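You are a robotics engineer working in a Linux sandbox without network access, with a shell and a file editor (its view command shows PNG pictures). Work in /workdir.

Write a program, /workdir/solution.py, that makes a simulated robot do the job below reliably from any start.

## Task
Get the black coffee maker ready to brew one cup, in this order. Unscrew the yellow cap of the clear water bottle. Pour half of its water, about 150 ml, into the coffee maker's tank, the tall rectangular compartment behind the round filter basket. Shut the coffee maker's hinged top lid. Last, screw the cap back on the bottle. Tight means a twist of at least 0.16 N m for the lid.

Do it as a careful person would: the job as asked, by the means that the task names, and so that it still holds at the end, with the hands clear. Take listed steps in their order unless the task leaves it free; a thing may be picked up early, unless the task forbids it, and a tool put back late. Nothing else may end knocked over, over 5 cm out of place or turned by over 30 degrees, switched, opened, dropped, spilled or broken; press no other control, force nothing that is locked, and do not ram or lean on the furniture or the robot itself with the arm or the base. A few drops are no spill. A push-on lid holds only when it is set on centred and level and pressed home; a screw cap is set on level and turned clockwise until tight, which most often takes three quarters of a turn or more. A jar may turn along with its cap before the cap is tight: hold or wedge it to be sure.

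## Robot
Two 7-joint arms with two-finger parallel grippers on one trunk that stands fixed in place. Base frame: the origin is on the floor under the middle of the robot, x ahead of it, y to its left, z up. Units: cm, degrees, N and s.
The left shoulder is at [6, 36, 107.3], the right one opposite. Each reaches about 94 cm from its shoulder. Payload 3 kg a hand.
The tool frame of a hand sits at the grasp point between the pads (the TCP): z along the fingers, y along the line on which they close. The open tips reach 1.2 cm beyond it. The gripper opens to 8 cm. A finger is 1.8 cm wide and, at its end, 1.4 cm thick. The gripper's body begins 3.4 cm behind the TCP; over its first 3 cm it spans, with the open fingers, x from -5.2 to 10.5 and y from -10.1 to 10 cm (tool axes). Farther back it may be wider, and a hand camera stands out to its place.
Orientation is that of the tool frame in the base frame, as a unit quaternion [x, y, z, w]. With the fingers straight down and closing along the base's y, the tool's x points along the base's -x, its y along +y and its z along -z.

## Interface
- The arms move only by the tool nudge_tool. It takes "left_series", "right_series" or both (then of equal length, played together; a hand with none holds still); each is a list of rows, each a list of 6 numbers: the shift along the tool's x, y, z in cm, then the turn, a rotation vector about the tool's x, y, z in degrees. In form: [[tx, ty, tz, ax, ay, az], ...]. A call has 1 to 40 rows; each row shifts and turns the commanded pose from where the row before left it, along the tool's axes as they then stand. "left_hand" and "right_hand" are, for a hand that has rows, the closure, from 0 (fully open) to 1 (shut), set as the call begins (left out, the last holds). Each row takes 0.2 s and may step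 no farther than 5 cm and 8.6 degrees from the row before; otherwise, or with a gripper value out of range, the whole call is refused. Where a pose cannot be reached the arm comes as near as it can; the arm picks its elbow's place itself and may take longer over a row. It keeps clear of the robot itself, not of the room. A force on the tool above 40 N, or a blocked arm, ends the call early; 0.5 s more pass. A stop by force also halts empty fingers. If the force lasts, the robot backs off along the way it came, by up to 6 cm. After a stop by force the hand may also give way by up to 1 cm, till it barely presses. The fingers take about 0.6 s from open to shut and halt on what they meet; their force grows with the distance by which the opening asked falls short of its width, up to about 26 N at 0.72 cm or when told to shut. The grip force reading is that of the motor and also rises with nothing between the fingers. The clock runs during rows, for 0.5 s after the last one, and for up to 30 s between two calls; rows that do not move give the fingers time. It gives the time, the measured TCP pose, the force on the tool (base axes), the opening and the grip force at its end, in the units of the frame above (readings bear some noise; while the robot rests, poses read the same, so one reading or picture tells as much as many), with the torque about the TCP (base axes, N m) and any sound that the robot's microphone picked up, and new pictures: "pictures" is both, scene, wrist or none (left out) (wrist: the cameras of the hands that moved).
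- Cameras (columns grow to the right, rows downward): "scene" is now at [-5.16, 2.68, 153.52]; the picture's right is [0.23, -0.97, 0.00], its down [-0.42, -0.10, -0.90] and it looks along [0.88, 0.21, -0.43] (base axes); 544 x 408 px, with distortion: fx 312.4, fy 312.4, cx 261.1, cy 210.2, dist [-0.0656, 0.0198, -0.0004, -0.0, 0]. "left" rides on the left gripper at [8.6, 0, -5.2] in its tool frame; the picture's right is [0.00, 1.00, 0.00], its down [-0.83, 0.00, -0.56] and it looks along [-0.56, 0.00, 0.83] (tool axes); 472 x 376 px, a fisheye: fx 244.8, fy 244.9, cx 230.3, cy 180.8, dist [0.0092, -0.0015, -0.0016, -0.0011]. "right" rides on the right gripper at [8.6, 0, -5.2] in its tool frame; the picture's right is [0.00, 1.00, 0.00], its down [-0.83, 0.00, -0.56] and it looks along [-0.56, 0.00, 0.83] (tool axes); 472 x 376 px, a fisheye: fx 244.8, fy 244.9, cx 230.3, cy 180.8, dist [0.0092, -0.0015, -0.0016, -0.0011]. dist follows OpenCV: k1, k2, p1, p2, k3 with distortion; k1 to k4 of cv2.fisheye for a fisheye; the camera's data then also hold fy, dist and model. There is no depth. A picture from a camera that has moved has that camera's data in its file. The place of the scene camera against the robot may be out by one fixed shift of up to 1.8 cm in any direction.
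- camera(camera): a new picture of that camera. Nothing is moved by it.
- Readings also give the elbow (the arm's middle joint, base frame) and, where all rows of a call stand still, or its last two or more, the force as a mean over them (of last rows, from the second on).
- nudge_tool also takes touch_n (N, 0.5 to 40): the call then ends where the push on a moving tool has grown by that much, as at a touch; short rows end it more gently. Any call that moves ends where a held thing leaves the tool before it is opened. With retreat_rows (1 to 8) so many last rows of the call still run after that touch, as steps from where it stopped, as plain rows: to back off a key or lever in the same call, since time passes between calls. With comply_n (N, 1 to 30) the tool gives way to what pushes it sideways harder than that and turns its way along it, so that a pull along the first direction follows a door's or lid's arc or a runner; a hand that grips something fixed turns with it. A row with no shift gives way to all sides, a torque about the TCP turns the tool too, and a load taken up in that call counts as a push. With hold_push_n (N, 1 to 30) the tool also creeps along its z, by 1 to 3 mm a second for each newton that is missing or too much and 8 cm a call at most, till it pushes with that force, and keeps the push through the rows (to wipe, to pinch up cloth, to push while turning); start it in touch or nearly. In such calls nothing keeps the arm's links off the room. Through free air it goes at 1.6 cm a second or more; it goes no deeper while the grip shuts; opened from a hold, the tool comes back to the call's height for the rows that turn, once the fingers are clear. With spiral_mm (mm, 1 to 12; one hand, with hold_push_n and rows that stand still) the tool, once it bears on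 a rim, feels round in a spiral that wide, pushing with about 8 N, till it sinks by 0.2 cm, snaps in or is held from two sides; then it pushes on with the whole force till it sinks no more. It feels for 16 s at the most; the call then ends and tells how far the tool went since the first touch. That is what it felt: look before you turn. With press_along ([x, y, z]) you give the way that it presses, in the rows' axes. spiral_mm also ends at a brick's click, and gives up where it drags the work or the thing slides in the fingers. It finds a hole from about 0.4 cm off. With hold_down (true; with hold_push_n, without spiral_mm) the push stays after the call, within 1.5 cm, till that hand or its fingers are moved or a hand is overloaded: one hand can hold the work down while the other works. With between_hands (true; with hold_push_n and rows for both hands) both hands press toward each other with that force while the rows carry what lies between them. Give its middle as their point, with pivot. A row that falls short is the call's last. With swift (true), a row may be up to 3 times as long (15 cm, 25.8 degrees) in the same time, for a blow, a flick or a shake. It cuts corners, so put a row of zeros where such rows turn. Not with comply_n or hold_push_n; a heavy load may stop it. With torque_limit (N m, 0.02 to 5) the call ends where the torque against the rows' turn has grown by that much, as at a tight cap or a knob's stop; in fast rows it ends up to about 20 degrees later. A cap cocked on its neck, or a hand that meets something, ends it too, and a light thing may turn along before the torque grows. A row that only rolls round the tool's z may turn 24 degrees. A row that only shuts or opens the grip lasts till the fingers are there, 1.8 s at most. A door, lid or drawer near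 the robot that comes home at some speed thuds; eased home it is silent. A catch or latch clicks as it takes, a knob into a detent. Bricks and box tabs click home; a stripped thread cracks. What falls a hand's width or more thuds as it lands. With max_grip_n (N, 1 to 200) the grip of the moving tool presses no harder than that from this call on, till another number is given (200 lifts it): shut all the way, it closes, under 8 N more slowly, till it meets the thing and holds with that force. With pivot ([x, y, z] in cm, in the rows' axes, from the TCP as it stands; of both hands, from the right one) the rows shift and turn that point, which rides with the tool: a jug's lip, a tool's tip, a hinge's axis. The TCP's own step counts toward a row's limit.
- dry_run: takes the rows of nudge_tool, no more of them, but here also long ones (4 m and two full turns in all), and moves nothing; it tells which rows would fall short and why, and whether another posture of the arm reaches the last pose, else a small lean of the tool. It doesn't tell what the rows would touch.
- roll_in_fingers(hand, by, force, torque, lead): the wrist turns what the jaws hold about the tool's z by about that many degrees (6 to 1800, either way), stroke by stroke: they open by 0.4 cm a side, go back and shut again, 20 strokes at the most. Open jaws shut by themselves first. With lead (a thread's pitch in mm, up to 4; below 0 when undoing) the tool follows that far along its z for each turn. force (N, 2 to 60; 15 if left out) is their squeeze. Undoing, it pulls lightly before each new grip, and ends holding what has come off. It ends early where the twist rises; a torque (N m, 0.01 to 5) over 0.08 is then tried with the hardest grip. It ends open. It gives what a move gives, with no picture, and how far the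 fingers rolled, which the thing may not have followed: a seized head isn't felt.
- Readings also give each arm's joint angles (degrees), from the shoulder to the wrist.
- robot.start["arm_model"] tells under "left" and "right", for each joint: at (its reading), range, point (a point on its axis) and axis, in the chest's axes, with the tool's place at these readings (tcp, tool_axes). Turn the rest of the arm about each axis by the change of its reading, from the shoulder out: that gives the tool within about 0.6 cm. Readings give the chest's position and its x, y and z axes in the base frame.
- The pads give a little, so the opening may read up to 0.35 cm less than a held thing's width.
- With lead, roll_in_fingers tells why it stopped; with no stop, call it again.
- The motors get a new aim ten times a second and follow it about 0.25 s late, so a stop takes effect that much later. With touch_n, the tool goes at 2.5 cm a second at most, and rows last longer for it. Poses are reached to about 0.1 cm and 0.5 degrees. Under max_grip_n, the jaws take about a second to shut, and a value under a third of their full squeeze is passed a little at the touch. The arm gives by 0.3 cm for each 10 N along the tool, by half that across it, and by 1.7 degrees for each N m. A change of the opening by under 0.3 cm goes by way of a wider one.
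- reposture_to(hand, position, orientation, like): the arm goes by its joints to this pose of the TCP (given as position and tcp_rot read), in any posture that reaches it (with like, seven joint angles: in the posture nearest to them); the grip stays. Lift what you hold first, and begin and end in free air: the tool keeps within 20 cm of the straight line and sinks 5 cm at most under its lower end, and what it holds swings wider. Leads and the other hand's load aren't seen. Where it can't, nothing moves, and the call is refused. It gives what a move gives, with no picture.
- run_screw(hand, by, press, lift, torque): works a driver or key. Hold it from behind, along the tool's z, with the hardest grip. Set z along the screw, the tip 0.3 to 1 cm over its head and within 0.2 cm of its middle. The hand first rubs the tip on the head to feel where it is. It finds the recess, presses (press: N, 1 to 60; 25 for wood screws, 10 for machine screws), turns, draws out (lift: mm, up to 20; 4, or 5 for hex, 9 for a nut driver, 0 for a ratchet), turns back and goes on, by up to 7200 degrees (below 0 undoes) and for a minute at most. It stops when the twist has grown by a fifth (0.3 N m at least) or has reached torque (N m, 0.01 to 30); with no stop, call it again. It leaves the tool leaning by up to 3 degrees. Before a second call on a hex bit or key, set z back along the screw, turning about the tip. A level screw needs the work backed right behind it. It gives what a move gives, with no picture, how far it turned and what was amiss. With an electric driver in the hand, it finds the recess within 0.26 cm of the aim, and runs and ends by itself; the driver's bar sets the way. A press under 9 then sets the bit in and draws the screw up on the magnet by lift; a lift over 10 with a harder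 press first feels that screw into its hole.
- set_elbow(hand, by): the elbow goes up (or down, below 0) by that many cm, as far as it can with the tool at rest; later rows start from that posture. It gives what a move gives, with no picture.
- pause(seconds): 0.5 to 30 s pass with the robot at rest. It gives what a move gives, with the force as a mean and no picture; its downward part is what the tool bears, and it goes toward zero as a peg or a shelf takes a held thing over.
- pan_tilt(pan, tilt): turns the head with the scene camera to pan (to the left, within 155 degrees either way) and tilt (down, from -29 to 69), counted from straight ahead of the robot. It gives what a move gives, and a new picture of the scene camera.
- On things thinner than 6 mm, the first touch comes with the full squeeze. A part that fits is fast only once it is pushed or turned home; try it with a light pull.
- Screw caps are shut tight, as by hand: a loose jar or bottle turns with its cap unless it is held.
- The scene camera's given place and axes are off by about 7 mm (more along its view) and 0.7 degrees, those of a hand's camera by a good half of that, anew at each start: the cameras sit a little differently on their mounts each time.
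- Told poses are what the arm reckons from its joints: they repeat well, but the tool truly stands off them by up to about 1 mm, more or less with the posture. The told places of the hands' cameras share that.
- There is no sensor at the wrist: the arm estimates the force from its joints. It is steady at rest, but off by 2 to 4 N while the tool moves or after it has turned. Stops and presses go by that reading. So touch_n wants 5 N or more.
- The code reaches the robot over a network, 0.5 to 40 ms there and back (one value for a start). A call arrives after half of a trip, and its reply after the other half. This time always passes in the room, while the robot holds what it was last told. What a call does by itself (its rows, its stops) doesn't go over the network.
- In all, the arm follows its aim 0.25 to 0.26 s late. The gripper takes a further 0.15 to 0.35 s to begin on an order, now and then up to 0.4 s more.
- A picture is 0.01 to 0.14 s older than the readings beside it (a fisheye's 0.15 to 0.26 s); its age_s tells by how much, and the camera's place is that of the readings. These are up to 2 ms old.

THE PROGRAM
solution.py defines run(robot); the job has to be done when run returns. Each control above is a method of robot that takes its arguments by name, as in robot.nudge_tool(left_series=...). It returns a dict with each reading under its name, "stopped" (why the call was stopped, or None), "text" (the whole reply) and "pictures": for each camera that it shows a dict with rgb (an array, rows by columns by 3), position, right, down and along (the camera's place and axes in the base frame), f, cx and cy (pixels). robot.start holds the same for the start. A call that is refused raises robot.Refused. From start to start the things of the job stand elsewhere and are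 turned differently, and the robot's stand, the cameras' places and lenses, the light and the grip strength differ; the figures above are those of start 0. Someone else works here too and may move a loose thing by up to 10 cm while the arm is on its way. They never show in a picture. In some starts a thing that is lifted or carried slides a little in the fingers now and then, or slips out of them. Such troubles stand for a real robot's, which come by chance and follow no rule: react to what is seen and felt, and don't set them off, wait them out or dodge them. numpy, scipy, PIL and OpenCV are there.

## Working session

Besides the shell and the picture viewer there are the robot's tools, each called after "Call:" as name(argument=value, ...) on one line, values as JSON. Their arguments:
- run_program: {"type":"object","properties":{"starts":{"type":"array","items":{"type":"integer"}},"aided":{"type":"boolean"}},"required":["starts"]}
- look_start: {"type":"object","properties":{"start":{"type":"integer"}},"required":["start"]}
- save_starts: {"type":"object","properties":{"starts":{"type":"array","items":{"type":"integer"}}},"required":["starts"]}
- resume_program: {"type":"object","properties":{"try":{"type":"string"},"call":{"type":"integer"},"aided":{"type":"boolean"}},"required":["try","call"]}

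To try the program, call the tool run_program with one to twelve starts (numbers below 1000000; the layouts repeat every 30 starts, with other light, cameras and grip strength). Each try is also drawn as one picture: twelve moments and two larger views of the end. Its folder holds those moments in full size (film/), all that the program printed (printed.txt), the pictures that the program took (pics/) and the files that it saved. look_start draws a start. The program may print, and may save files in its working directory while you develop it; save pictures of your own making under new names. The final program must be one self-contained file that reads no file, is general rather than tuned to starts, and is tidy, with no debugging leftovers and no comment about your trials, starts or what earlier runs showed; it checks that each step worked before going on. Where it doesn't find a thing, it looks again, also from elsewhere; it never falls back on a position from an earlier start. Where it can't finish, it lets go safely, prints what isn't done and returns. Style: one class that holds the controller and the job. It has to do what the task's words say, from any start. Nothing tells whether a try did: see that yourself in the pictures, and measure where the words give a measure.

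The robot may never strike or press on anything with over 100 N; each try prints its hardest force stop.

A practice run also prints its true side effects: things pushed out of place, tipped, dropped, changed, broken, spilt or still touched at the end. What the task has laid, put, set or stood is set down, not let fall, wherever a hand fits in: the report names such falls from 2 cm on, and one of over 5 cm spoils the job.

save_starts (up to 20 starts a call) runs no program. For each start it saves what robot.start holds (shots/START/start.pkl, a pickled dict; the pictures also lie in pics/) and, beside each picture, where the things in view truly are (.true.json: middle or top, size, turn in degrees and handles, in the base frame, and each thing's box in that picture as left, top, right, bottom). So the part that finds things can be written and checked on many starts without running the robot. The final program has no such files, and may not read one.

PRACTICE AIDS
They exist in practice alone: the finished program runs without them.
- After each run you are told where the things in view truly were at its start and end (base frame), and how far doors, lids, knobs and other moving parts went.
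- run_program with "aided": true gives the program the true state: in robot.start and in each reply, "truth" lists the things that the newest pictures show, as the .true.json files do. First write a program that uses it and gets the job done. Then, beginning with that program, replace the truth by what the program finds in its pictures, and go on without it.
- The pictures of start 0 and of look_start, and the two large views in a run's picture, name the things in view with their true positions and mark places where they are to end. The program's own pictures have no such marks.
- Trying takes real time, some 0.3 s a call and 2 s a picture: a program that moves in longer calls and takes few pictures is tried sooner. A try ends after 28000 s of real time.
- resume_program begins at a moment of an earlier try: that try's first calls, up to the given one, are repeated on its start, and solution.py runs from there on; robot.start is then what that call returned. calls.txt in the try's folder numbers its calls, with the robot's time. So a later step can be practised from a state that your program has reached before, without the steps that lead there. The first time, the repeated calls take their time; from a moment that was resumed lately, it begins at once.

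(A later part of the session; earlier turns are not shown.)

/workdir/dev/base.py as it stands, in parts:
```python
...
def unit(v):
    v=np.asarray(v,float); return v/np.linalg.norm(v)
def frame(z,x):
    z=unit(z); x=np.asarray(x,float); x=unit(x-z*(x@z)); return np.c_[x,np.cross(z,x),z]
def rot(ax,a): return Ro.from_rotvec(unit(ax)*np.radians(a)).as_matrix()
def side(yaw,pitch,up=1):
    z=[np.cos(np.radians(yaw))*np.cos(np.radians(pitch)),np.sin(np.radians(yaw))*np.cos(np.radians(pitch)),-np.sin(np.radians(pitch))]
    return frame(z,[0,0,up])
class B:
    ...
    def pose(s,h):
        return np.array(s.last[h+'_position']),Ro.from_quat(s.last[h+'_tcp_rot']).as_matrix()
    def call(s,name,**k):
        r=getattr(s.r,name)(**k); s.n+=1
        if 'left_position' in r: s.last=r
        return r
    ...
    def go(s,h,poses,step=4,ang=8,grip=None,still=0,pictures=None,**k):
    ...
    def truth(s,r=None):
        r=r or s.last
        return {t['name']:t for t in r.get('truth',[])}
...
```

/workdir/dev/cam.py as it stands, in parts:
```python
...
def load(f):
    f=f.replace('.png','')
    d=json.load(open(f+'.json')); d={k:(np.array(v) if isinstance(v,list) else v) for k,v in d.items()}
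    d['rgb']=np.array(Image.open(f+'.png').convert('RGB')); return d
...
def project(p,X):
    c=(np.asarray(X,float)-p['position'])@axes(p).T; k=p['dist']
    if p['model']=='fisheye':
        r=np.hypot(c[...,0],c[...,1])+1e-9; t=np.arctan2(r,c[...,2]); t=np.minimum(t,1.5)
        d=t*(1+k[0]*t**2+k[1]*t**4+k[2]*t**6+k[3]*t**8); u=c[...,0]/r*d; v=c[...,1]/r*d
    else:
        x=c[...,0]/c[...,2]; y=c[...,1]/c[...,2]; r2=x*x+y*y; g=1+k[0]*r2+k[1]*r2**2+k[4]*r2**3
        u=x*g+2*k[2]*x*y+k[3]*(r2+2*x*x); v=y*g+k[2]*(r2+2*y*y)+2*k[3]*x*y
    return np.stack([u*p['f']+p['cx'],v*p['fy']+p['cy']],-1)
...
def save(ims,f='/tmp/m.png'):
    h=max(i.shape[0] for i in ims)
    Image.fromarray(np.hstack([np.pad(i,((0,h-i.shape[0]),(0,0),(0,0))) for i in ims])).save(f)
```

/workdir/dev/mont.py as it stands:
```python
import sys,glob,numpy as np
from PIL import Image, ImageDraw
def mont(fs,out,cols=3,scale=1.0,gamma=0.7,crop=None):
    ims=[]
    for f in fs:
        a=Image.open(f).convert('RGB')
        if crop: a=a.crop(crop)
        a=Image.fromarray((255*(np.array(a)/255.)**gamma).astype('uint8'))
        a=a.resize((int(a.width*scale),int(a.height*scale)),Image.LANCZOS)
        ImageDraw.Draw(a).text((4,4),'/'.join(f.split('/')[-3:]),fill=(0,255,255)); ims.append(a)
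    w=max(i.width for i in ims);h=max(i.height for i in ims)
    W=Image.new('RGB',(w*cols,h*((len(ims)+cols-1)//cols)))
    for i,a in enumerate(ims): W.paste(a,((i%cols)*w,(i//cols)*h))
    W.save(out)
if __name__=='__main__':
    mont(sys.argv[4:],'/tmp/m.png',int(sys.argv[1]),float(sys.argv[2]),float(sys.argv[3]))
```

View /workdir/runs/004_start7/film.png

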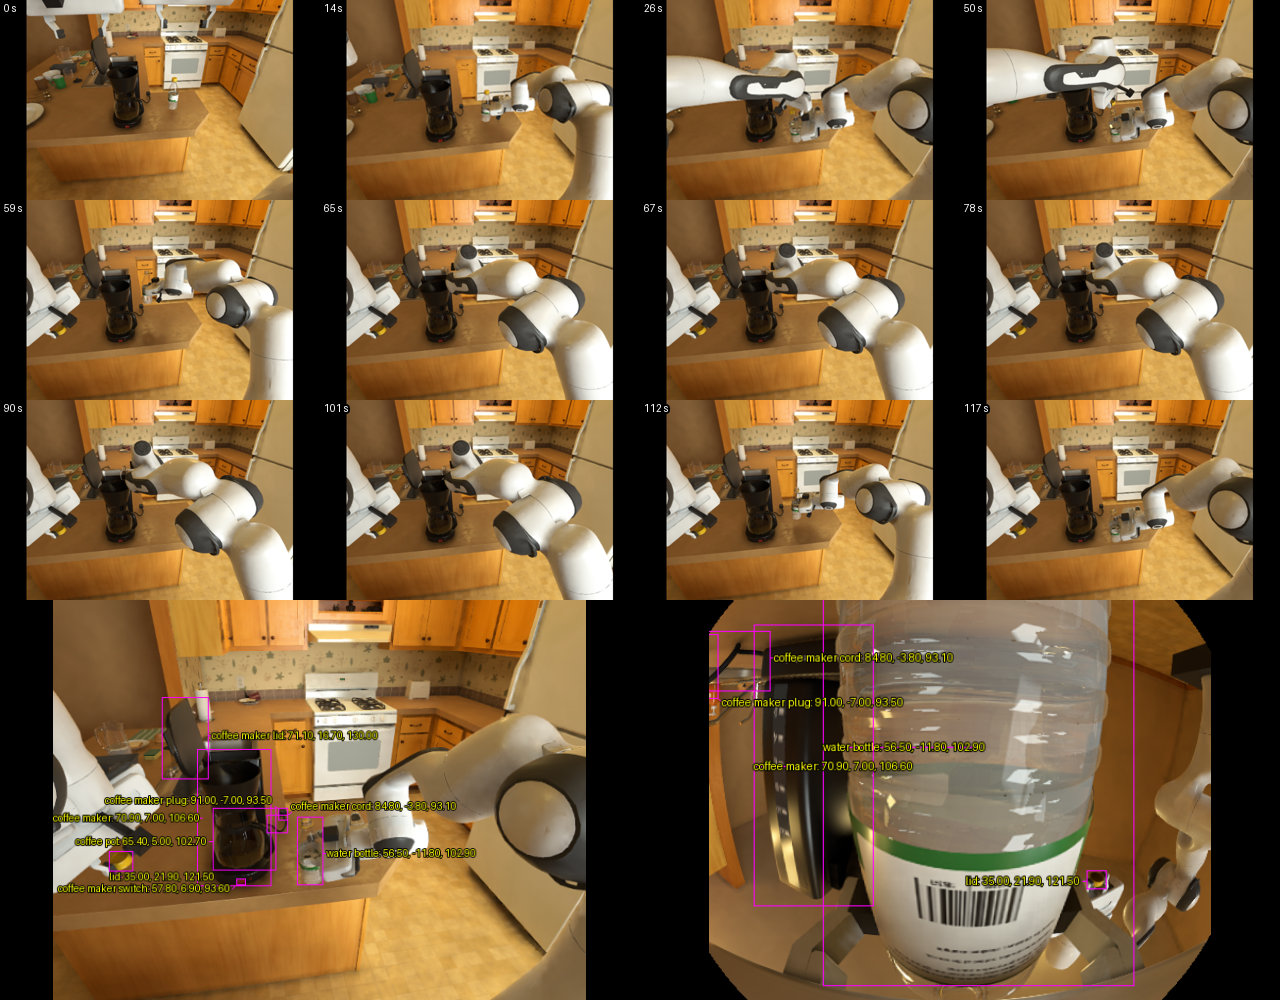

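```bash
cd /workdir; P=runs/004_start7/pics; python3 -c "
import sys; sys.path.insert(0,'dev')
from mont import *
P='$P/'
mont([P+n+'.png' for n in ('022_scene','023_scene','020_scene','062_scene','061_scene','063_scene')],'/tmp/a.png',3,4.0,0.8,(230,140,360,300))
mont([P+n+'.png' for n in ('022_right','024_right','030_right','045_right','060_right','061_right','062_right','063_right','023_right')],'/tmp/m.png',3,1.1,0.9)
"
```

```text
(no output)
```

View /tmp/a.png

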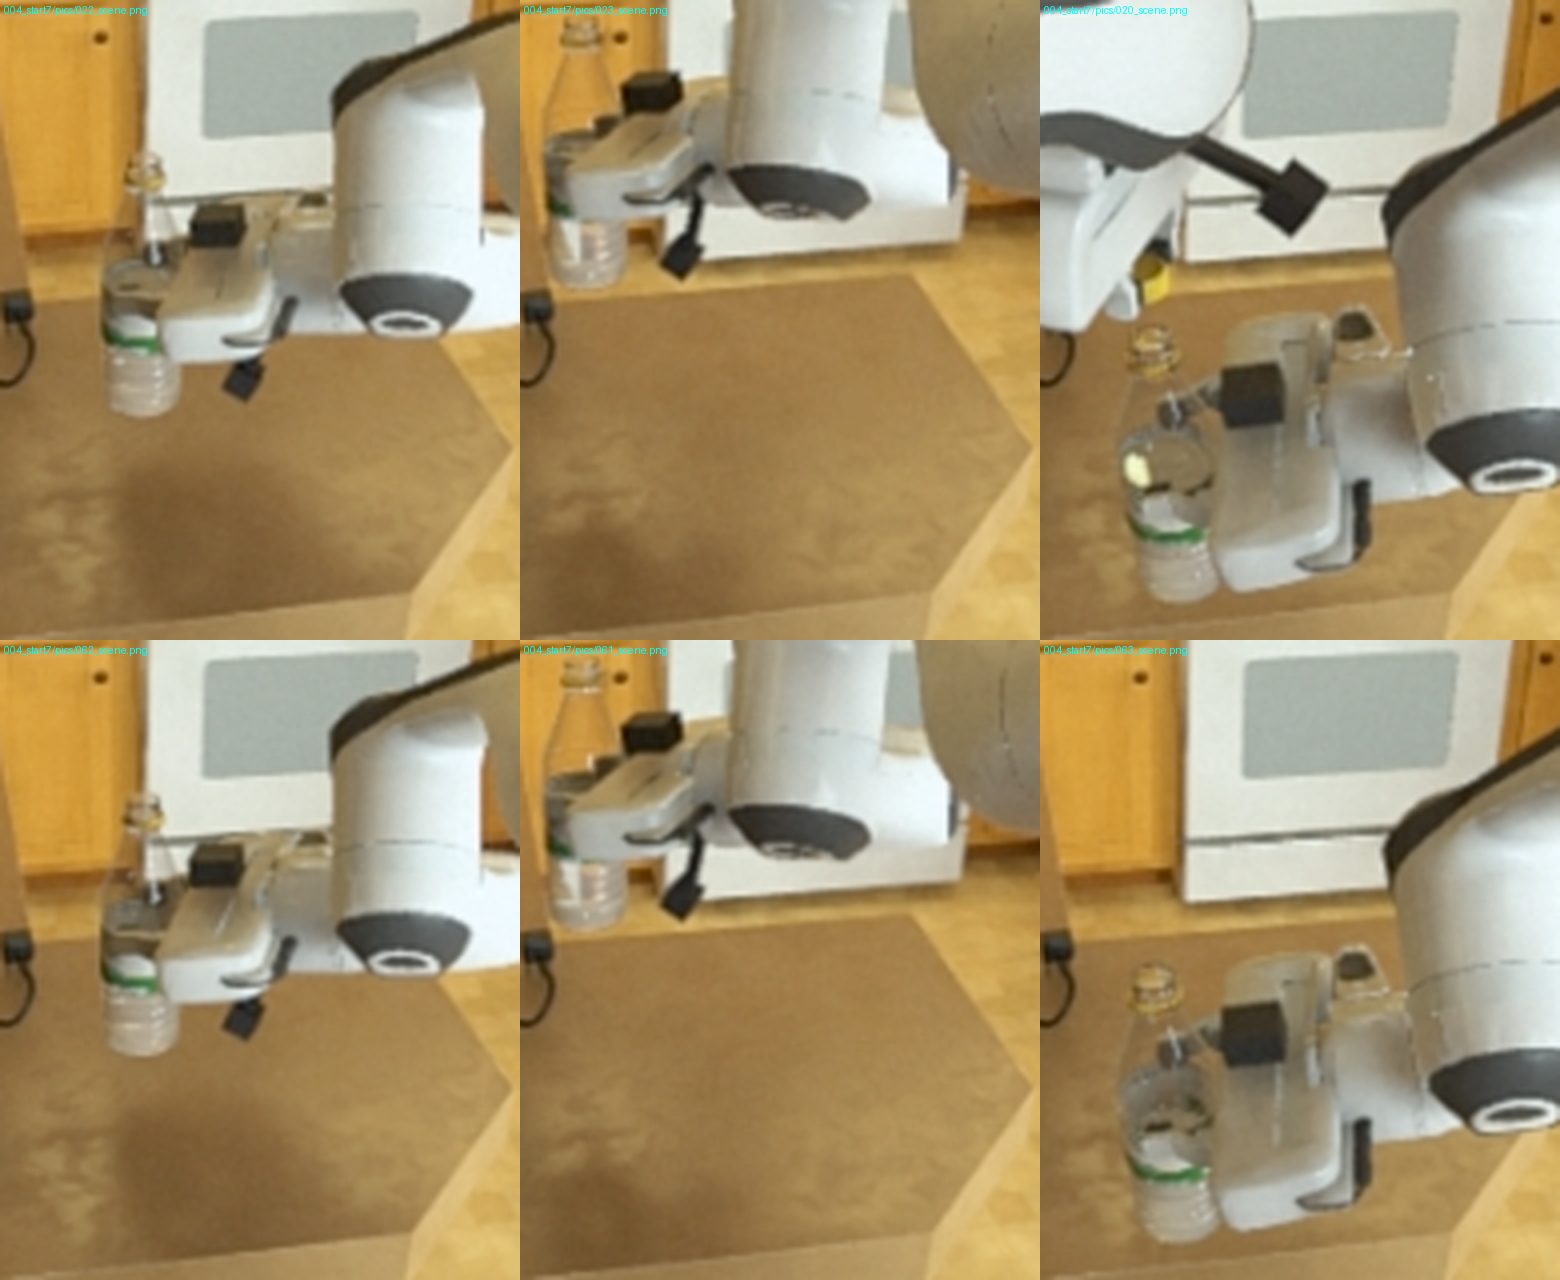

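View /tmp/m.png

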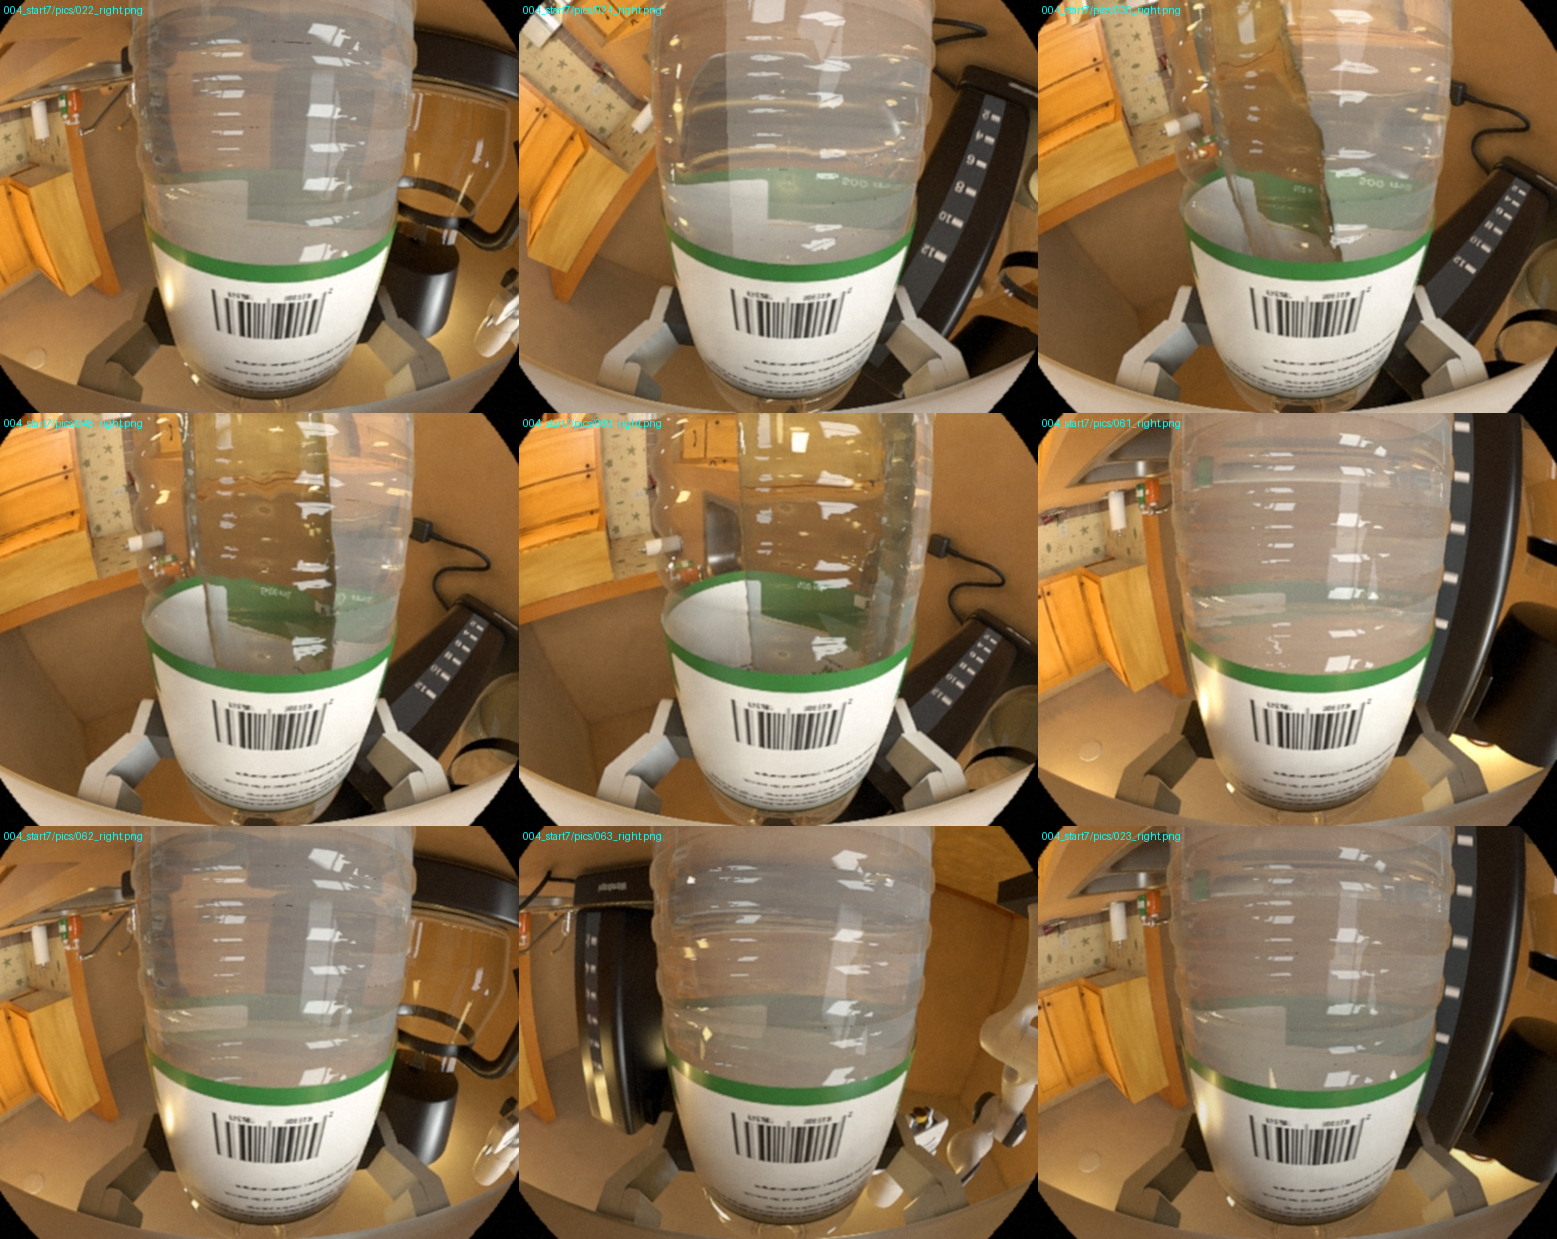

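```bash
cd /workdir/dev; cat > prof.py <<'EOF'
from cam import *
p=load('/workdir/runs/003_start7/pics/004_right')
b=np.array([76.1,-22.2,91.4])
# silhouette-rectified: column = tangent radius, row = height of the tangent point
d=b-p['position']; d[2]=0; D=np.linalg.norm(d); d/=D; s=np.array([d[1],-d[0],0])
S=50
r,h=np.meshgrid(np.arange(-4.5,4.5,1/S),np.arange(23,0,-1/S))
X=b+(r*np.sqrt(1-(r/D)**2))[...,None]*s-(r*r/D)[...,None]*d+h[...,None]*np.array([0,0,1])
uv=project(p,X).astype('float32'); im=cv2.remap(p['rgb'],uv[...,0],uv[...,1],cv2.INTER_CUBIC)
def grid(im,x0,xs,S,Sx=None):
    Sx=Sx or S
    ov=im.copy()
    for x in xs: cv2.line(ov,(int((x-x0)*Sx),0),(int((x-x0)*Sx),2000),(0,255,255))
    for y in range(23): cv2.line(ov,(0,(23-y)*S),(2000,(23-y)*S),(0,255,255))
    im=cv2.addWeighted(im,.85,ov,.15,0)
    for y in range(23): cv2.putText(im,str(y),(0,(23-y)*S),0,.5,(255,0,0))
    return im
a=grid(im,-4.5,range(-4,5),S)
out=[a]
for f in ('004','005'):
    p=load('/workdir/runs/003_start7/pics/%s_right'%f)
    t,h=np.meshgrid(np.arange(-1.5,1.5,1/S/3.2),np.arange(23,0,-1/S))
    X=b+3.2*np.sin(t)[...,None]*s-3.2*np.cos(t)[...,None]*d+h[...,None]*np.array([0,0,1])
    uv=project(p,X).astype('float32'); out.append(grid(cv2.remap(p['rgb'],uv[...,0],uv[...,1],cv2.INTER_CUBIC),0,[],S))
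save(out)
EOF
python3 prof.py
```

```text
(no output)
```

View /tmp/m.png

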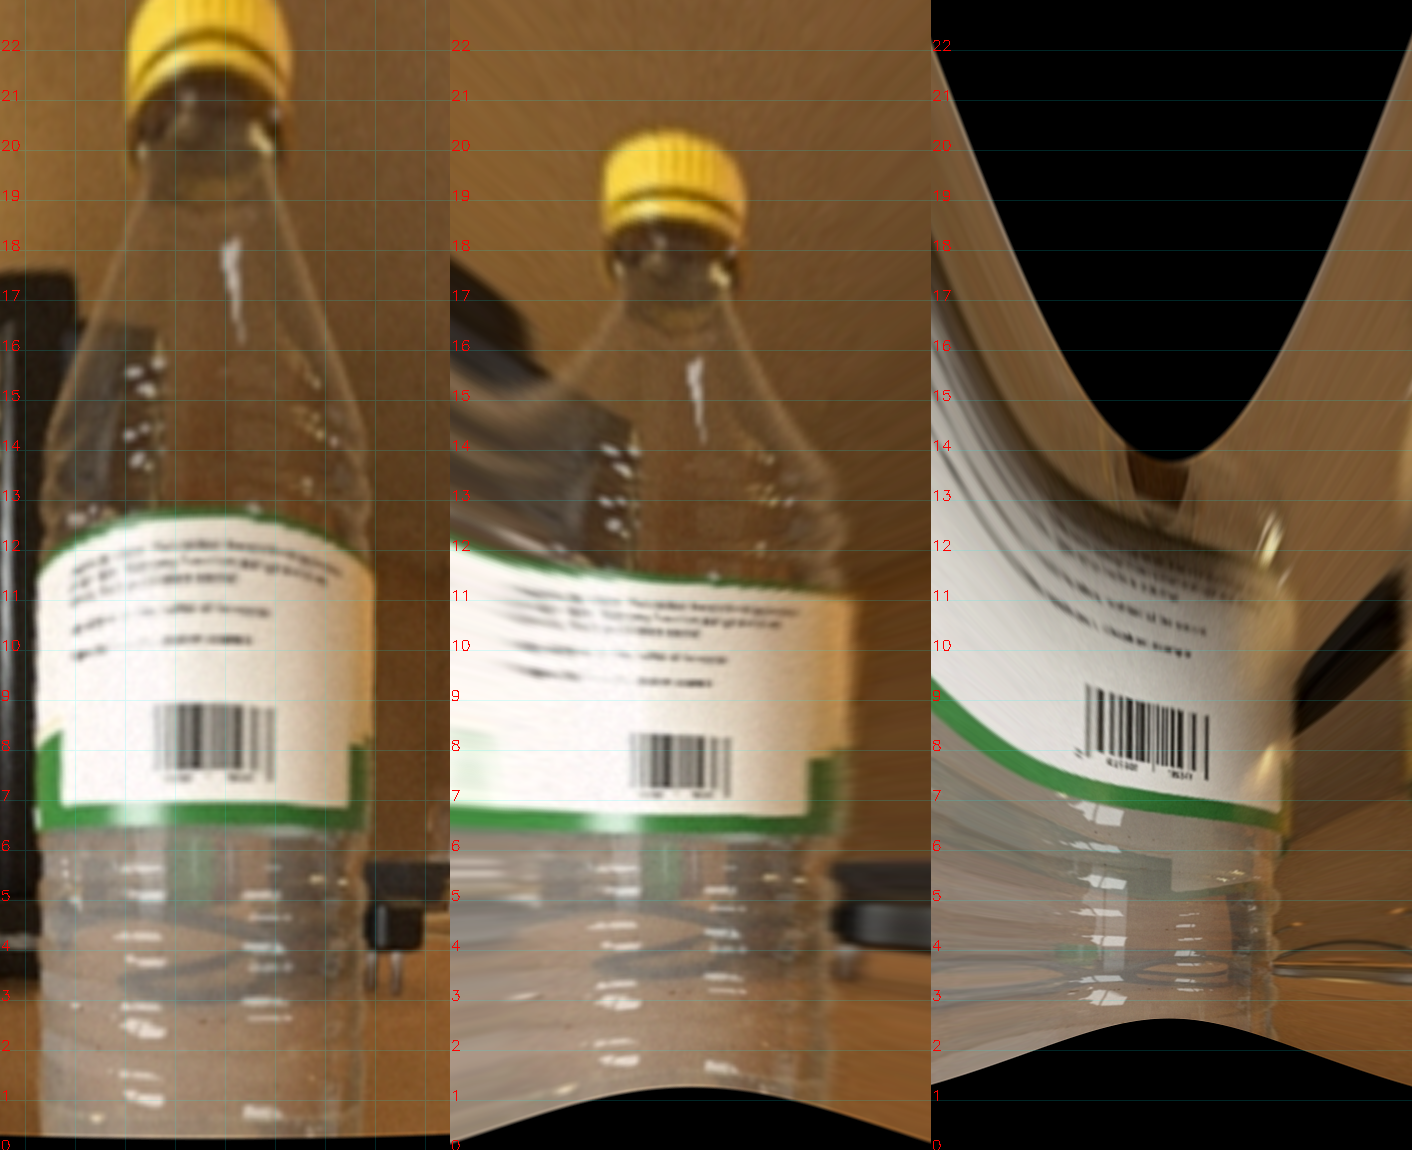

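```bash
cd /workdir/dev; cat ../runs/004_start7/calls.txt | sed -n '1,20p;50,60p' | tr '\n' ';'; cat > e4.py <<'EOF'
def brief(b):
    return {k:(t['centre'],t.get('tilt'),t.get('yaw'),t.get('now'),t.get('foot_top_z')) for k,t in b.truth().items() if k in('water bottle','lid')}
def run(robot):
    b=B(robot); A=np.array; Z=A([0,0,1.])
    cm=A([70.9,7,91.4])
    R0=side(0,10,-1); up=R0.T@Z; foot=A([0,0,0.4])-11.5*up; mouth=foot+21.3*up
    az=100; d=A([np.cos(np.radians(az)),np.sin(np.radians(az)),0]); M=cm+[8.6,-4,35.5]
    def pp(a):
        R=rot(np.cross(Z,d),a)@side(np.interp(a,[0,75],[55,42]),10,-1)
        m=M-d*np.interp(a,[0,45,75],[14,7,0])+Z*np.interp(a,[0,45],[-3,0])
        return m-R@mouth,R
    def tilt(): return np.degrees(np.arccos(b.pose('right')[1][2]@up))
    for k in range(3):
        b.call('pause',seconds=4); b.call('camera',camera='right'); print('t',b.last['time_s'],tilt())
    for a in (89,90,91,92,93):
        b.go('right',[pp(a)],ang=0.5,still=1,pictures='wrist'); print(a,tilt(),brief(b))
        for k in range(2):
            b.call('pause',seconds=4); b.call('camera',camera='right'); print('t',b.last['time_s'],tilt())
        b.go('right',[pp(x) for x in np.linspace(a-2,0,15)],step=2,ang=7,still=10,pictures='both')
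        b.go('right',[pp(x) for x in np.linspace(0,a-3,15)],step=2,ang=7,still=6,pictures='wrist'); print('back',tilt())
EOF
cat base.py e4.py > ../solution.py
```

```text
1 1.7 s nudge_tool;2 2.8 s pan_tilt;3 6.8 s reposture_to;4 9.3 s nudge_tool;5 11.5 s nudge_tool;6 13.6 s nudge_tool;7 15.1 s pause;8 16.8 s nudge_tool;9 20.3 s nudge_tool;10 24.2 s nudge_tool;11 26.4 s nudge_tool;12 47.5 s roll_in_fingers;13 48.8 s nudge_tool;14 50.5 s nudge_tool;15 53.4 s nudge_tool;16 57.1 s nudge_tool;17 59.0 s nudge_tool;18 62.1 s nudge_tool;19 64.7 s nudge_tool;20 66.6 s nudge_tool;50 101.3 s nudge_tool;51 102.8 s pause;52 104.3 s pause;53 105.8 s pause;54 105.8 s camera;55 109.6 s nudge_tool;56 112.5 s nudge_tool;57 116.8 s nudge_tool;
```

Call:
resume_program(try="runs/004_start7", call=53, aided=true)

```text
start 7: the program ran to its end; ended at 227 s after 41 calls; force stops 0; side effects: water bottle tipped; water bottle is still touched; water bottle/cap is still touched; picture: runs/005_start7/film.png
truly, at the start (base frame, cm): water bottle middle [76.1, -22.2, 102.0], turned -140.0 degrees; coffee maker middle [70.9, 7.0, 106.6], turned -90.0 degrees; coffee maker lid middle [71.1, 16.7, 130.0], turned to 100.0 degrees (shut 0.0, open 100.0)
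truly, at the end (base frame, cm): water bottle middle [81.1, -7.4, 126.9], turned -169.0 degrees; coffee maker middle [70.9, 7.0, 106.6], turned -90.0 degrees; coffee maker lid middle [71.1, 16.7, 130.0], turned to 100.0 degrees (shut 0.0, open 100.0); lid middle [35.0, 21.9, 121.5], turned 150.0 degrees; coffee pot middle [65.4, 5.0, 102.7], turned -125.0 degrees; coffee maker cord middle [84.8, -3.8, 93.1]; coffee maker plug middle [91.0, -7.0, 93.5], turned -89.0 degrees; coffee maker switch middle [57.8, 6.9, 93.6], turned to 0.0 degrees (shut 0.0, open 16.0)
truly, parts that move: coffee maker lid turns from 0 (shut) to 100 (open) degrees: 100 at the start, 100 to 100 on the way, 100 at the end; coffee maker switch turns from 0 (shut) to 16 (open) degrees: 0 at the start, 0 to 0 on the way, 0 at the end
3.2] T [0.29, -0.26, 0.44] gap 6.35 41.1 q [-0.7, 27.8, 17.3, 89.5, 99.2, 38.0, -119.8] stop None
20 go err 0.11 0.07 t 161.8 right [80.78, -6.57, 126.56] F [3.1, -0.4, 1.3] T [0.07, 0.4, 0.23] gap 6.35 40.9 q [57.5, 27.8, -44.3, 83.4, -8.7, 21.7, -59.7] stop None
back 86.93232019747904
21 go err 0.05 0.37 t 164.3 right [80.88, -6.66, 127.24] F [2.0, 0.9, 0.8] T [0.02, 0.27, 0.19] gap 6.35 40.8 q [58.6, 28.5, -46.1, 82.2, -11.6, 22.8, -60.0] stop None
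91 91.1396356876442 {'water bottle': ([81.2, -7.4, 127.1], 91, -169.0, None, [123.4, 130.7]), 'lid': ([35.0, 21.9, 121.5], 10, 150.0, None, [120.5, 122.5])}
t 168.8 91.1396356876442
t 173.3 91.1396356876442
26 go err 0.10 0.25 t 178.9 right [81.62, -11.1, 114.11] F [2.7, 2.5, -1.5] T [0.02, -0.2, 0.62] gap 6.31 40.9 q [-2.8, 27.9, 20.1, 89.8, 98.4, 36.8, -119.9] stop None
27 go err 0.06 0.41 t 183.6 right [80.88, -6.6, 126.8] F [3.4, 0.0, -0.1] T [0.01, 0.22, 0.33] gap 6.31 40.9 q [54.5, 26.9, -40.6, 82.5, -12.9, 22.6, -57.8] stop None
back 87.58753754569248
28 go err 0.10 0.27 t 186.1 right [80.92, -6.7, 127.43] F [1.6, 1.1, 0.9] T [-0.05, 0.27, 0.24] gap 6.31 41.2 q [57.3, 28.1, -44.5, 81.6, -14.0, 23.7, -59.3] stop None
92 92.18002619369342 {'water bottle': ([81.3, -7.4, 127.3], 92, -170.0, None, [123.5, 131.1]), 'lid': ([35.0, 21.9, 121.5], 10, 150.0, None, [120.5, 122.5])}
t 190.6 92.05180493576087
t 195.2 92.05180493576087
33 go err 0.09 0.37 t 200.7 right [81.64, -11.13, 114.23] F [3.2, 2.1, -2.7] T [0.25, -0.3, 0.38] gap 6.31 41.1 q [-5.0, 28.3, 23.1, 89.7, 97.3, 35.6, -120.2] stop None
34 go err 0.08 0.30 t 205.4 right [80.82, -6.71, 126.96] F [3.2, 1.4, 0.6] T [-0.06, 0.26, 0.29] gap 6.31 40.9 q [53.6, 26.3, -39.3, 82.4, -15.7, 23.2, -57.0] stop None
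back 88.9526928060032
35 go err 0.13 0.23 t 207.9 right [80.94, -6.58, 127.53] F [2.6, -0.2, -0.3] T [0.02, 0.09, 0.42] gap 6.31 40.5 q [54.9, 27.3, -41.2, 80.8, -18.6, 24.8, -56.6] stop None
93 92.86772694533092 {'water bottle': ([81.3, -7.3, 127.4], 93, -170.0, None, [123.5, 131.4]), 'lid': ([35.0, 21.9, 121.5], 10, 150.0, None, [120.5, 122.5])}
t 212.4 92.86772694533092
t 216.9 92.86772694533092
40 go err 0.10 0.45 t 222.5 right [81.7, -11.18, 114.24] F [2.5, 1.9, -2.8] T [0.18, -0.24, 0.52] gap 6.31 40.9 q [-7.5, 28.9, 26.4, 89.5, 95.9, 34.4, -120.0] stop None
41 go err 0.16 0.48 t 227.2 right [80.72, -6.71, 127.13] F [2.2, 0.6, 0.9] T [-0.06, 0.26, 0.24] gap 6.31 41.2 q [53.1, 25.8, -38.6, 82.5, -17.9, 23.2, -55.9] stop None
back 89.63223402659553
```

```bash
cd /workdir; cut -c1-100 runs/005_start7/printed.txt ; P=runs/005_start7/pics; ls $P/*.png | xargs -n1 basename | tr '\n' ' '; python3 -c "
import sys; sys.path.insert(0,'dev')
from mont import *
fs=sorted(glob.glob('$P/*right.png'))
mont(fs[-28:],'/tmp/m.png',6,1.0,1,(110,0,390,280))
"
```

```text
t 110.4 87.74097634501476
t 114.9 87.74097634501476
t 119.4 87.74097634501476
7 go err 0.10 0.30 t 120.7 right [80.84, -6.55, 126.91] F [1.9, 0.1, -1.1] T [0.02, 0.15, 0.22] gap 
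89 89.19830656245027 {'water bottle': ([81.2, -7.3, 126.7], 89, -169.0, None, [123.1, 130.4]), 'lid'
t 125.2 89.19830656245027
t 129.8 89.19830656245027
12 go err 0.05 0.26 t 135.3 right [81.7, -11.06, 114.18] F [2.0, 2.3, -3.4] T [0.18, -0.13, 0.49] ga
13 go err 0.11 0.33 t 140.0 right [80.88, -6.74, 126.43] F [2.3, -0.1, -0.8] T [0.02, 0.17, 0.41] ga
back 85.76040754969024
14 go err 0.06 0.32 t 142.5 right [80.89, -6.62, 127.06] F [3.0, 0.2, -0.4] T [0.02, 0.24, 0.23] gap
90 89.9659917318793 {'water bottle': ([81.3, -7.4, 126.9], 90, -169.0, None, [123.3, 130.5]), 'lid':
t 147.0 89.9659917318793
t 151.5 89.9659917318793
19 go err 0.08 0.06 t 157.1 right [81.76, -11.15, 114.22] F [2.1, 1.5, -3.2] T [0.29, -0.26, 0.44] g
20 go err 0.11 0.07 t 161.8 right [80.78, -6.57, 126.56] F [3.1, -0.4, 1.3] T [0.07, 0.4, 0.23] gap 
back 86.93232019747904
21 go err 0.05 0.37 t 164.3 right [80.88, -6.66, 127.24] F [2.0, 0.9, 0.8] T [0.02, 0.27, 0.19] gap 
91 91.1396356876442 {'water bottle': ([81.2, -7.4, 127.1], 91, -169.0, None, [123.4, 130.7]), 'lid':
t 168.8 91.1396356876442
t 173.3 91.1396356876442
26 go err 0.10 0.25 t 178.9 right [81.62, -11.1, 114.11] F [2.7, 2.5, -1.5] T [0.02, -0.2, 0.62] gap
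27 go err 0.06 0.41 t 183.6 right [80.88, -6.6, 126.8] F [3.4, 0.0, -0.1] T [0.01, 0.22, 0.33] gap 6
back 87.58753754569248
28 go err 0.10 0.27 t 186.1 right [80.92, -6.7, 127.43] F [1.6, 1.1, 0.9] T [-0.05, 0.27, 0.24] gap 
92 92.18002619369342 {'water bottle': ([81.3, -7.4, 127.3], 92, -170.0, None, [123.5, 131.1]), 'lid'
t 190.6 92.05180493576087
t 195.2 92.05180493576087
33 go err 0.09 0.37 t 200.7 right [81.64, -11.13, 114.23] F [3.2, 2.1, -2.7] T [0.25, -0.3, 0.38] ga
34 go err 0.08 0.30 t 205.4 right [80.82, -6.71, 126.96] F [3.2, 1.4, 0.6] T [-0.06, 0.26, 0.29] gap
back 88.9526928060032
35 go err 0.13 0.23 t 207.9 right [80.94, -6.58, 127.53] F [2.6, -0.2, -0.3] T [0.02, 0.09, 0.42] ga
93 92.86772694533092 {'water bottle': ([81.3, -7.3, 127.4], 93, -170.0, None, [123.5, 131.4]), 'lid'
t 212.4 92.86772694533092
t 216.9 92.86772694533092
40 go err 0.10 0.45 t 222.5 right [81.7, -11.18, 114.24] F [2.5, 1.9, -2.8] T [0.18, -0.24, 0.52] ga
41 go err 0.16 0.48 t 227.2 right [80.72, -6.71, 127.13] F [2.2, 0.6, 0.9] T [-0.06, 0.26, 0.24] gap
back 89.63223402659553
073_right.png 075_right.png 078_right.png 079_right.png 081_right.png 084_right.png 085_right.png 085_scene.png 086_right.png 087_right.png 090_right.png 093_right.png 094_right.png 094_scene.png 095_right.png 096_right.png 099_right.png 101_right.png 102_right.png 102_scene.png 103_right.png 104_right.png 107_right.png 109_right.png 110_right.png 110_scene.png 111_right.png 112_right.png 115_right.png 117_right.png 118_right.png 118_scene.png 119_right.png 
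```

View /tmp/m.png

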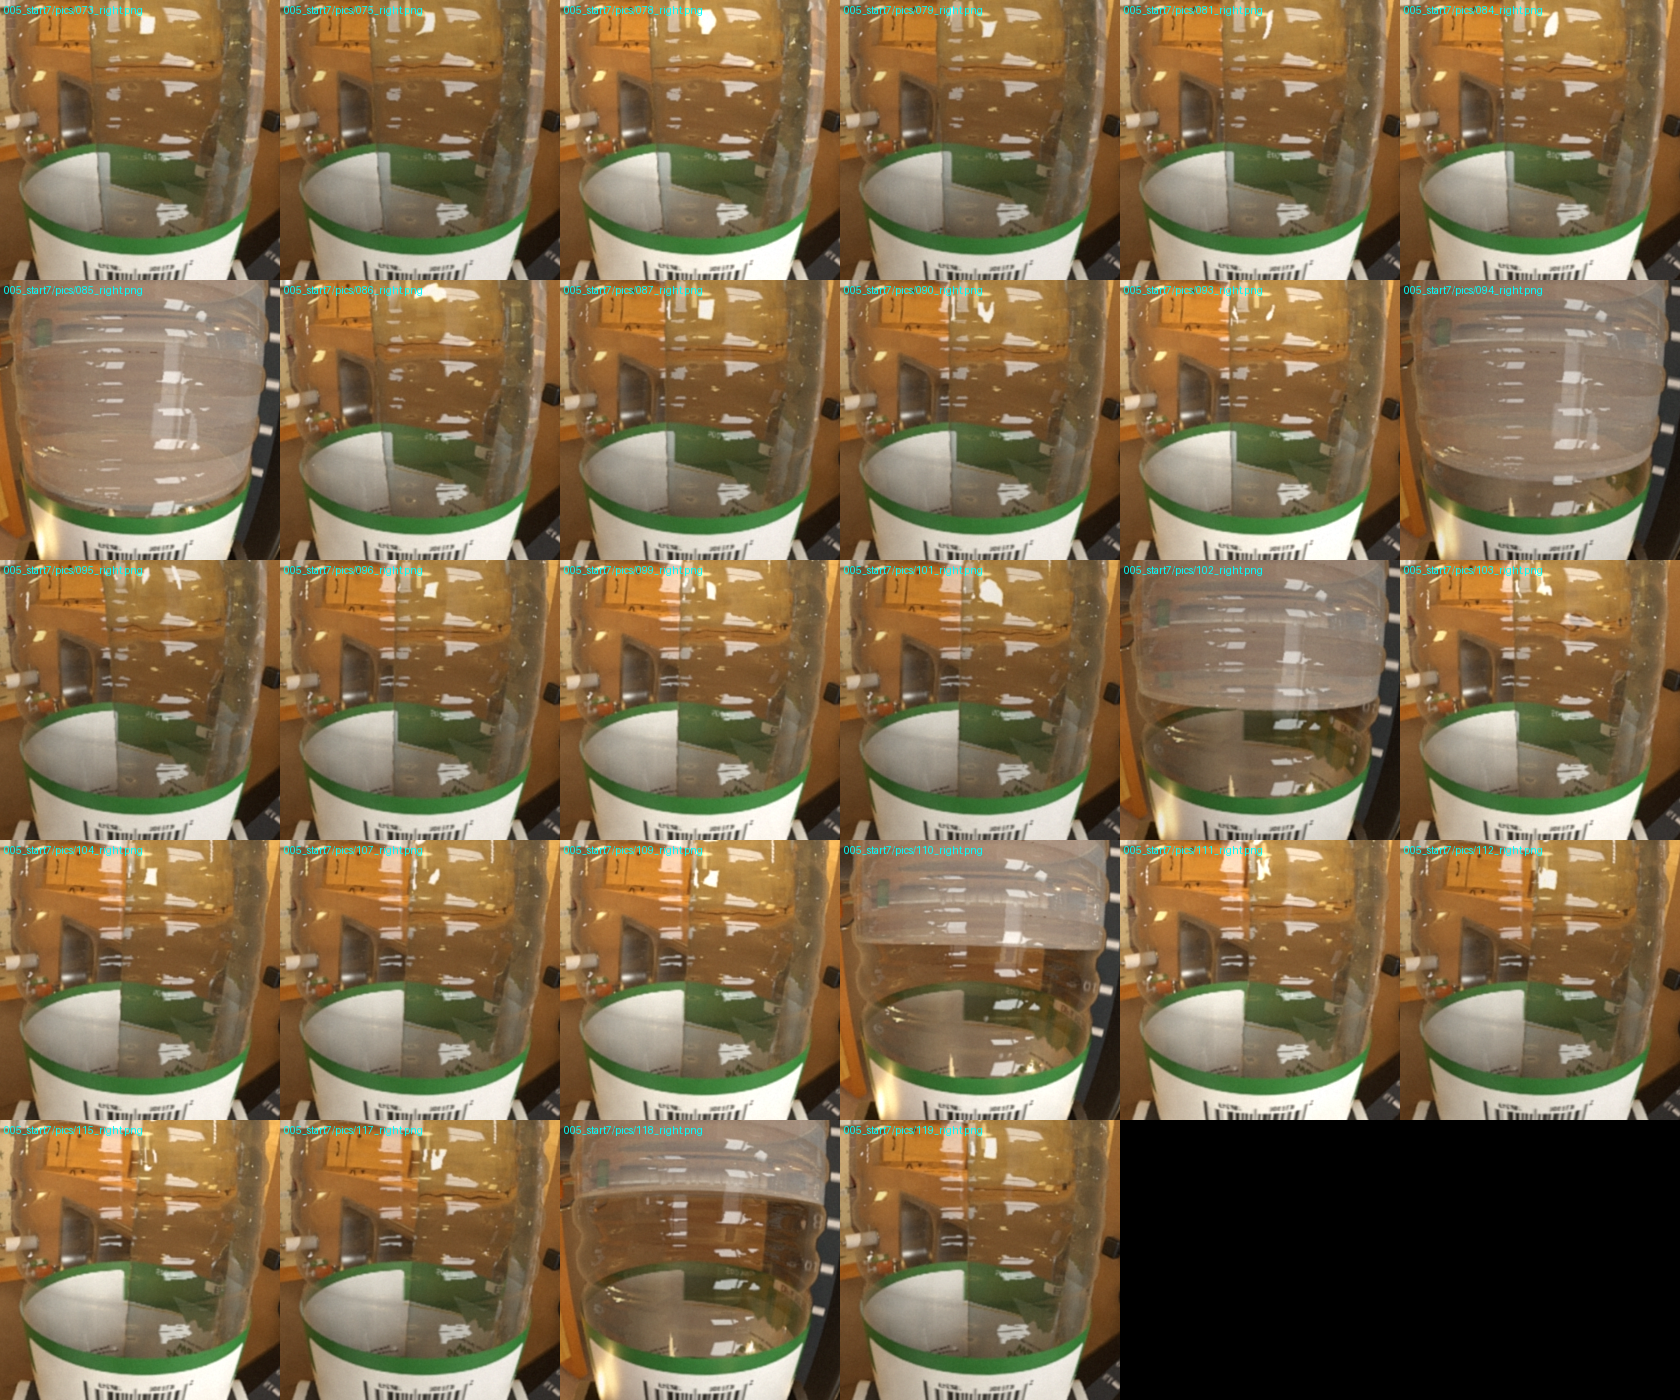

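```bash
cd /workdir/dev; cat > e5.py <<'EOF'
def brief(b):
    return {k:(t['centre'],t.get('tilt'),t.get('yaw'),t.get('now')) for k,t in b.truth().items() if k in('water bottle','lid','coffee maker lid')}
def extra(r): return {k:v for k,v in r.items() if not k.startswith(('left_','right_','chest','head')) and k not in('text','pictures','truth','time_s')}
def run(robot):
    b=B(robot); A=np.array; Z=A([0,0,1.])
    cm=A([70.9,7,91.4])
    R0=side(0,10,-1); up=R0.T@Z; foot=A([0,0,0.4])-11.5*up; mouth=foot+21.3*up
    pw,Rw=b.pose('right'); R=side(70,10,-1)
    b.go('right',[(cm+[-8,-26,1.5]-R@foot,R),(cm+[12,-26,1.5]-R@foot,R)],step=2,ang=4)
    d=unit([-1,1,0]); L=frame(-Z,[-1,-1,0]); w=cm+[-13,-20,0]
    b.go('left',[(w+[-12,8,26],L),(w+24*Z,L),(w+8*Z,L)],pictures='both',still=1)
    b.go('left',[(w+2.0*Z,L)],step=2,still=2)
    b.go('left',[(w+1.0*Z,L)],step=0.1,touch_n=6,pictures='both'); print(brief(b),extra(b.last))
    b.go('left',[],still=3,grip=0.0)
    b.go('left',[(w+8*Z,L)],pictures='both',still=1); print(brief(b))
    b.go('left',[(w+24*Z,L),(w+[-12,8,28],frame(-Z,[-1,0,0]))])
    H=cm+[0,7.9,30.9]
    def lp(a,off=3.0,r=11):
        a=np.radians(a); e=A([0,-np.cos(a),np.sin(a)]); n=A([0,np.sin(a),np.cos(a)])
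        return H+[-8,0,0]+r*e+off*n
    Rl=side(-25,30,-1)
    b.go('left',[(lp(100,6)-[15,0,0],Rl)],grip=1,pictures='both',still=1)
    b.go('left',[(lp(100,6),Rl)],pictures='both',still=1)
    for a in (100,95,88,80,70,55,40,25,10):
        b.go('left',[(lp(a),Rl)],step=0.5,still=3,pictures='scene'); print(a,brief(b),extra(b.last))
EOF
cat base.py e5.py > ../solution.py
```

```text
(no output)
```

Call:
resume_program(try="runs/004_start7", call=57, aided=true)

```text
start 7: the program ran to its end; ended at 158 s after 18 calls; force stops 0; side effects: water bottle is still touched; picture: runs/006_start7/film.png
truly, at the start (base frame, cm): water bottle middle [76.1, -22.2, 102.0], turned -140.0 degrees; coffee maker middle [70.9, 7.0, 106.6], turned -90.0 degrees; coffee maker lid middle [71.1, 16.7, 130.0], turned to 100.0 degrees (shut 0.0, open 100.0)
truly, at the end (base frame, cm): water bottle middle [82.8, -19.1, 103.7], turned -136.0 degrees; coffee maker middle [70.9, 7.0, 106.6], turned -90.0 degrees; coffee maker lid middle [71.1, 7.2, 124.2], turned to 11.3 degrees (shut 0.0, open 100.0); coffee maker plug middle [91.0, -7.0, 93.5], turned -89.0 degrees; coffee maker cord middle [84.8, -3.8, 93.1]; coffee pot middle [65.4, 5.0, 102.7], turned -125.0 degrees; lid middle [57.9, -12.9, 92.0], turned 137.0 degrees; coffee maker switch middle [57.8, 6.9, 93.6], turned to -0.0 degrees (shut 0.0, open 16.0)
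truly, parts that move: coffee maker lid turns from 0 (shut) to 100 (open) degrees: 100 at the start, 11.3 to 100 on the way, 11.3 at the end; coffee maker switch turns from 0 (shut) to 16 (open) degrees: 0 at the start, 0 to 0 on the way, -0 at the end
 t 146.4 left [62.95, 15.96, 133.64] F [-1.2, -0.4, 1.5] T [0.43, -0.18, -0.19] gap 0.0 32.4 q [48.6, -18.6, -27.3, 123.3, -9.3, 13.9, 0.6] stop None
80 {'water bottle': ([82.8, -19.1, 103.7], 0, -136.0, None), 'coffee maker lid': ([71.1, 12.3, 129.8], None, None, 67.5), 'lid': ([57.9, -12.9, 92.0], 0, 137.0, None)} {'stopped': None, "left joints allow a turn about the tool's z of": [250.0, -160.0]}
14 go err 0.05 0.13 t 148.6 left [62.88, 13.93, 133.63] F [-0.1, -0.2, 3.8] T [0.51, 0.35, -0.4] gap 0.0 32.3 q [47.5, -17.0, -24.9, 122.6, -10.6, 13.0, 3.4] stop None
70 {'water bottle': ([82.8, -19.1, 103.7], 0, -136.0, None), 'coffee maker lid': ([71.1, 11.5, 129.5], None, None, 61.8), 'lid': ([57.9, -12.9, 92.0], 0, 137.0, None)} {'stopped': None, "left joints allow a turn about the tool's z of": [250.0, -170.0]}
15 go err 0.10 0.19 t 150.9 left [62.99, 11.08, 133.0] F [-2.3, -1.0, 2.6] T [0.27, -0.01, 0.01] gap 0.0 32.8 q [45.9, -14.1, -21.6, 121.2, -12.5, 12.1, 7.6] stop None
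55 {'water bottle': ([82.8, -19.1, 103.7], 0, -136.0, None), 'coffee maker lid': ([71.1, 10.4, 128.8], None, None, 52.6), 'lid': ([57.9, -12.9, 92.0], 0, 137.0, None)} {'stopped': None, "left joints allow a turn about the tool's z of": [250.0, -160.0]}
16 go err 0.06 0.61 t 153.2 left [62.84, 8.42, 131.68] F [-2.0, -0.4, 2.1] T [0.38, -0.04, 0.03] gap 0.0 32.4 q [44.8, -11.8, -18.9, 121.1, -14.1, 10.1, 11.3] stop None
40 {'water bottle': ([82.8, -19.1, 103.7], 0, -136.0, None), 'coffee maker lid': ([71.1, 9.1, 127.6], None, None, 39.5), 'lid': ([57.9, -12.9, 92.0], 0, 137.0, None)} {'stopped': None, "left joints allow a turn about the tool's z of": [250.0, -160.0]}
17 go err 0.04 0.27 t 155.5 left [62.89, 6.18, 129.7] F [-0.3, -3.1, 3.6] T [0.62, 0.1, 0.19] gap 0.0 31.8 q [41.3, -9.0, -14.8, 121.0, -20.0, 8.1, 18.6] stop None
25 {'water bottle': ([82.8, -19.1, 103.7], 0, -136.0, None), 'coffee maker lid': ([71.1, 7.9, 126.0], None, None, 25.2), 'lid': ([57.9, -12.9, 92.0], 0, 137.0, None)} {'stopped': None, "left joints allow a turn about the tool's z of": [260.0, -160.0]}
18 go err 0.04 0.27 t 157.8 left [62.92, 4.57, 127.14] F [-2.1, -1.1, 3.5] T [0.31, 0.15, 0.07] gap 0.0 32.2 q [38.4, -6.5, -11.9, 121.7, -25.9, 5.2, 25.5] stop None
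10 {'water bottle': ([82.8, -19.1, 103.7], 0, -136.0, None), 'coffee maker lid': ([71.1, 7.2, 124.2], None, None, 11.3), 'lid': ([57.9, -12.9, 92.0], 0, 137.0, None)} {'stopped': None, "left joints allow a turn about the tool's z of": [260.0, -100.0]}
```

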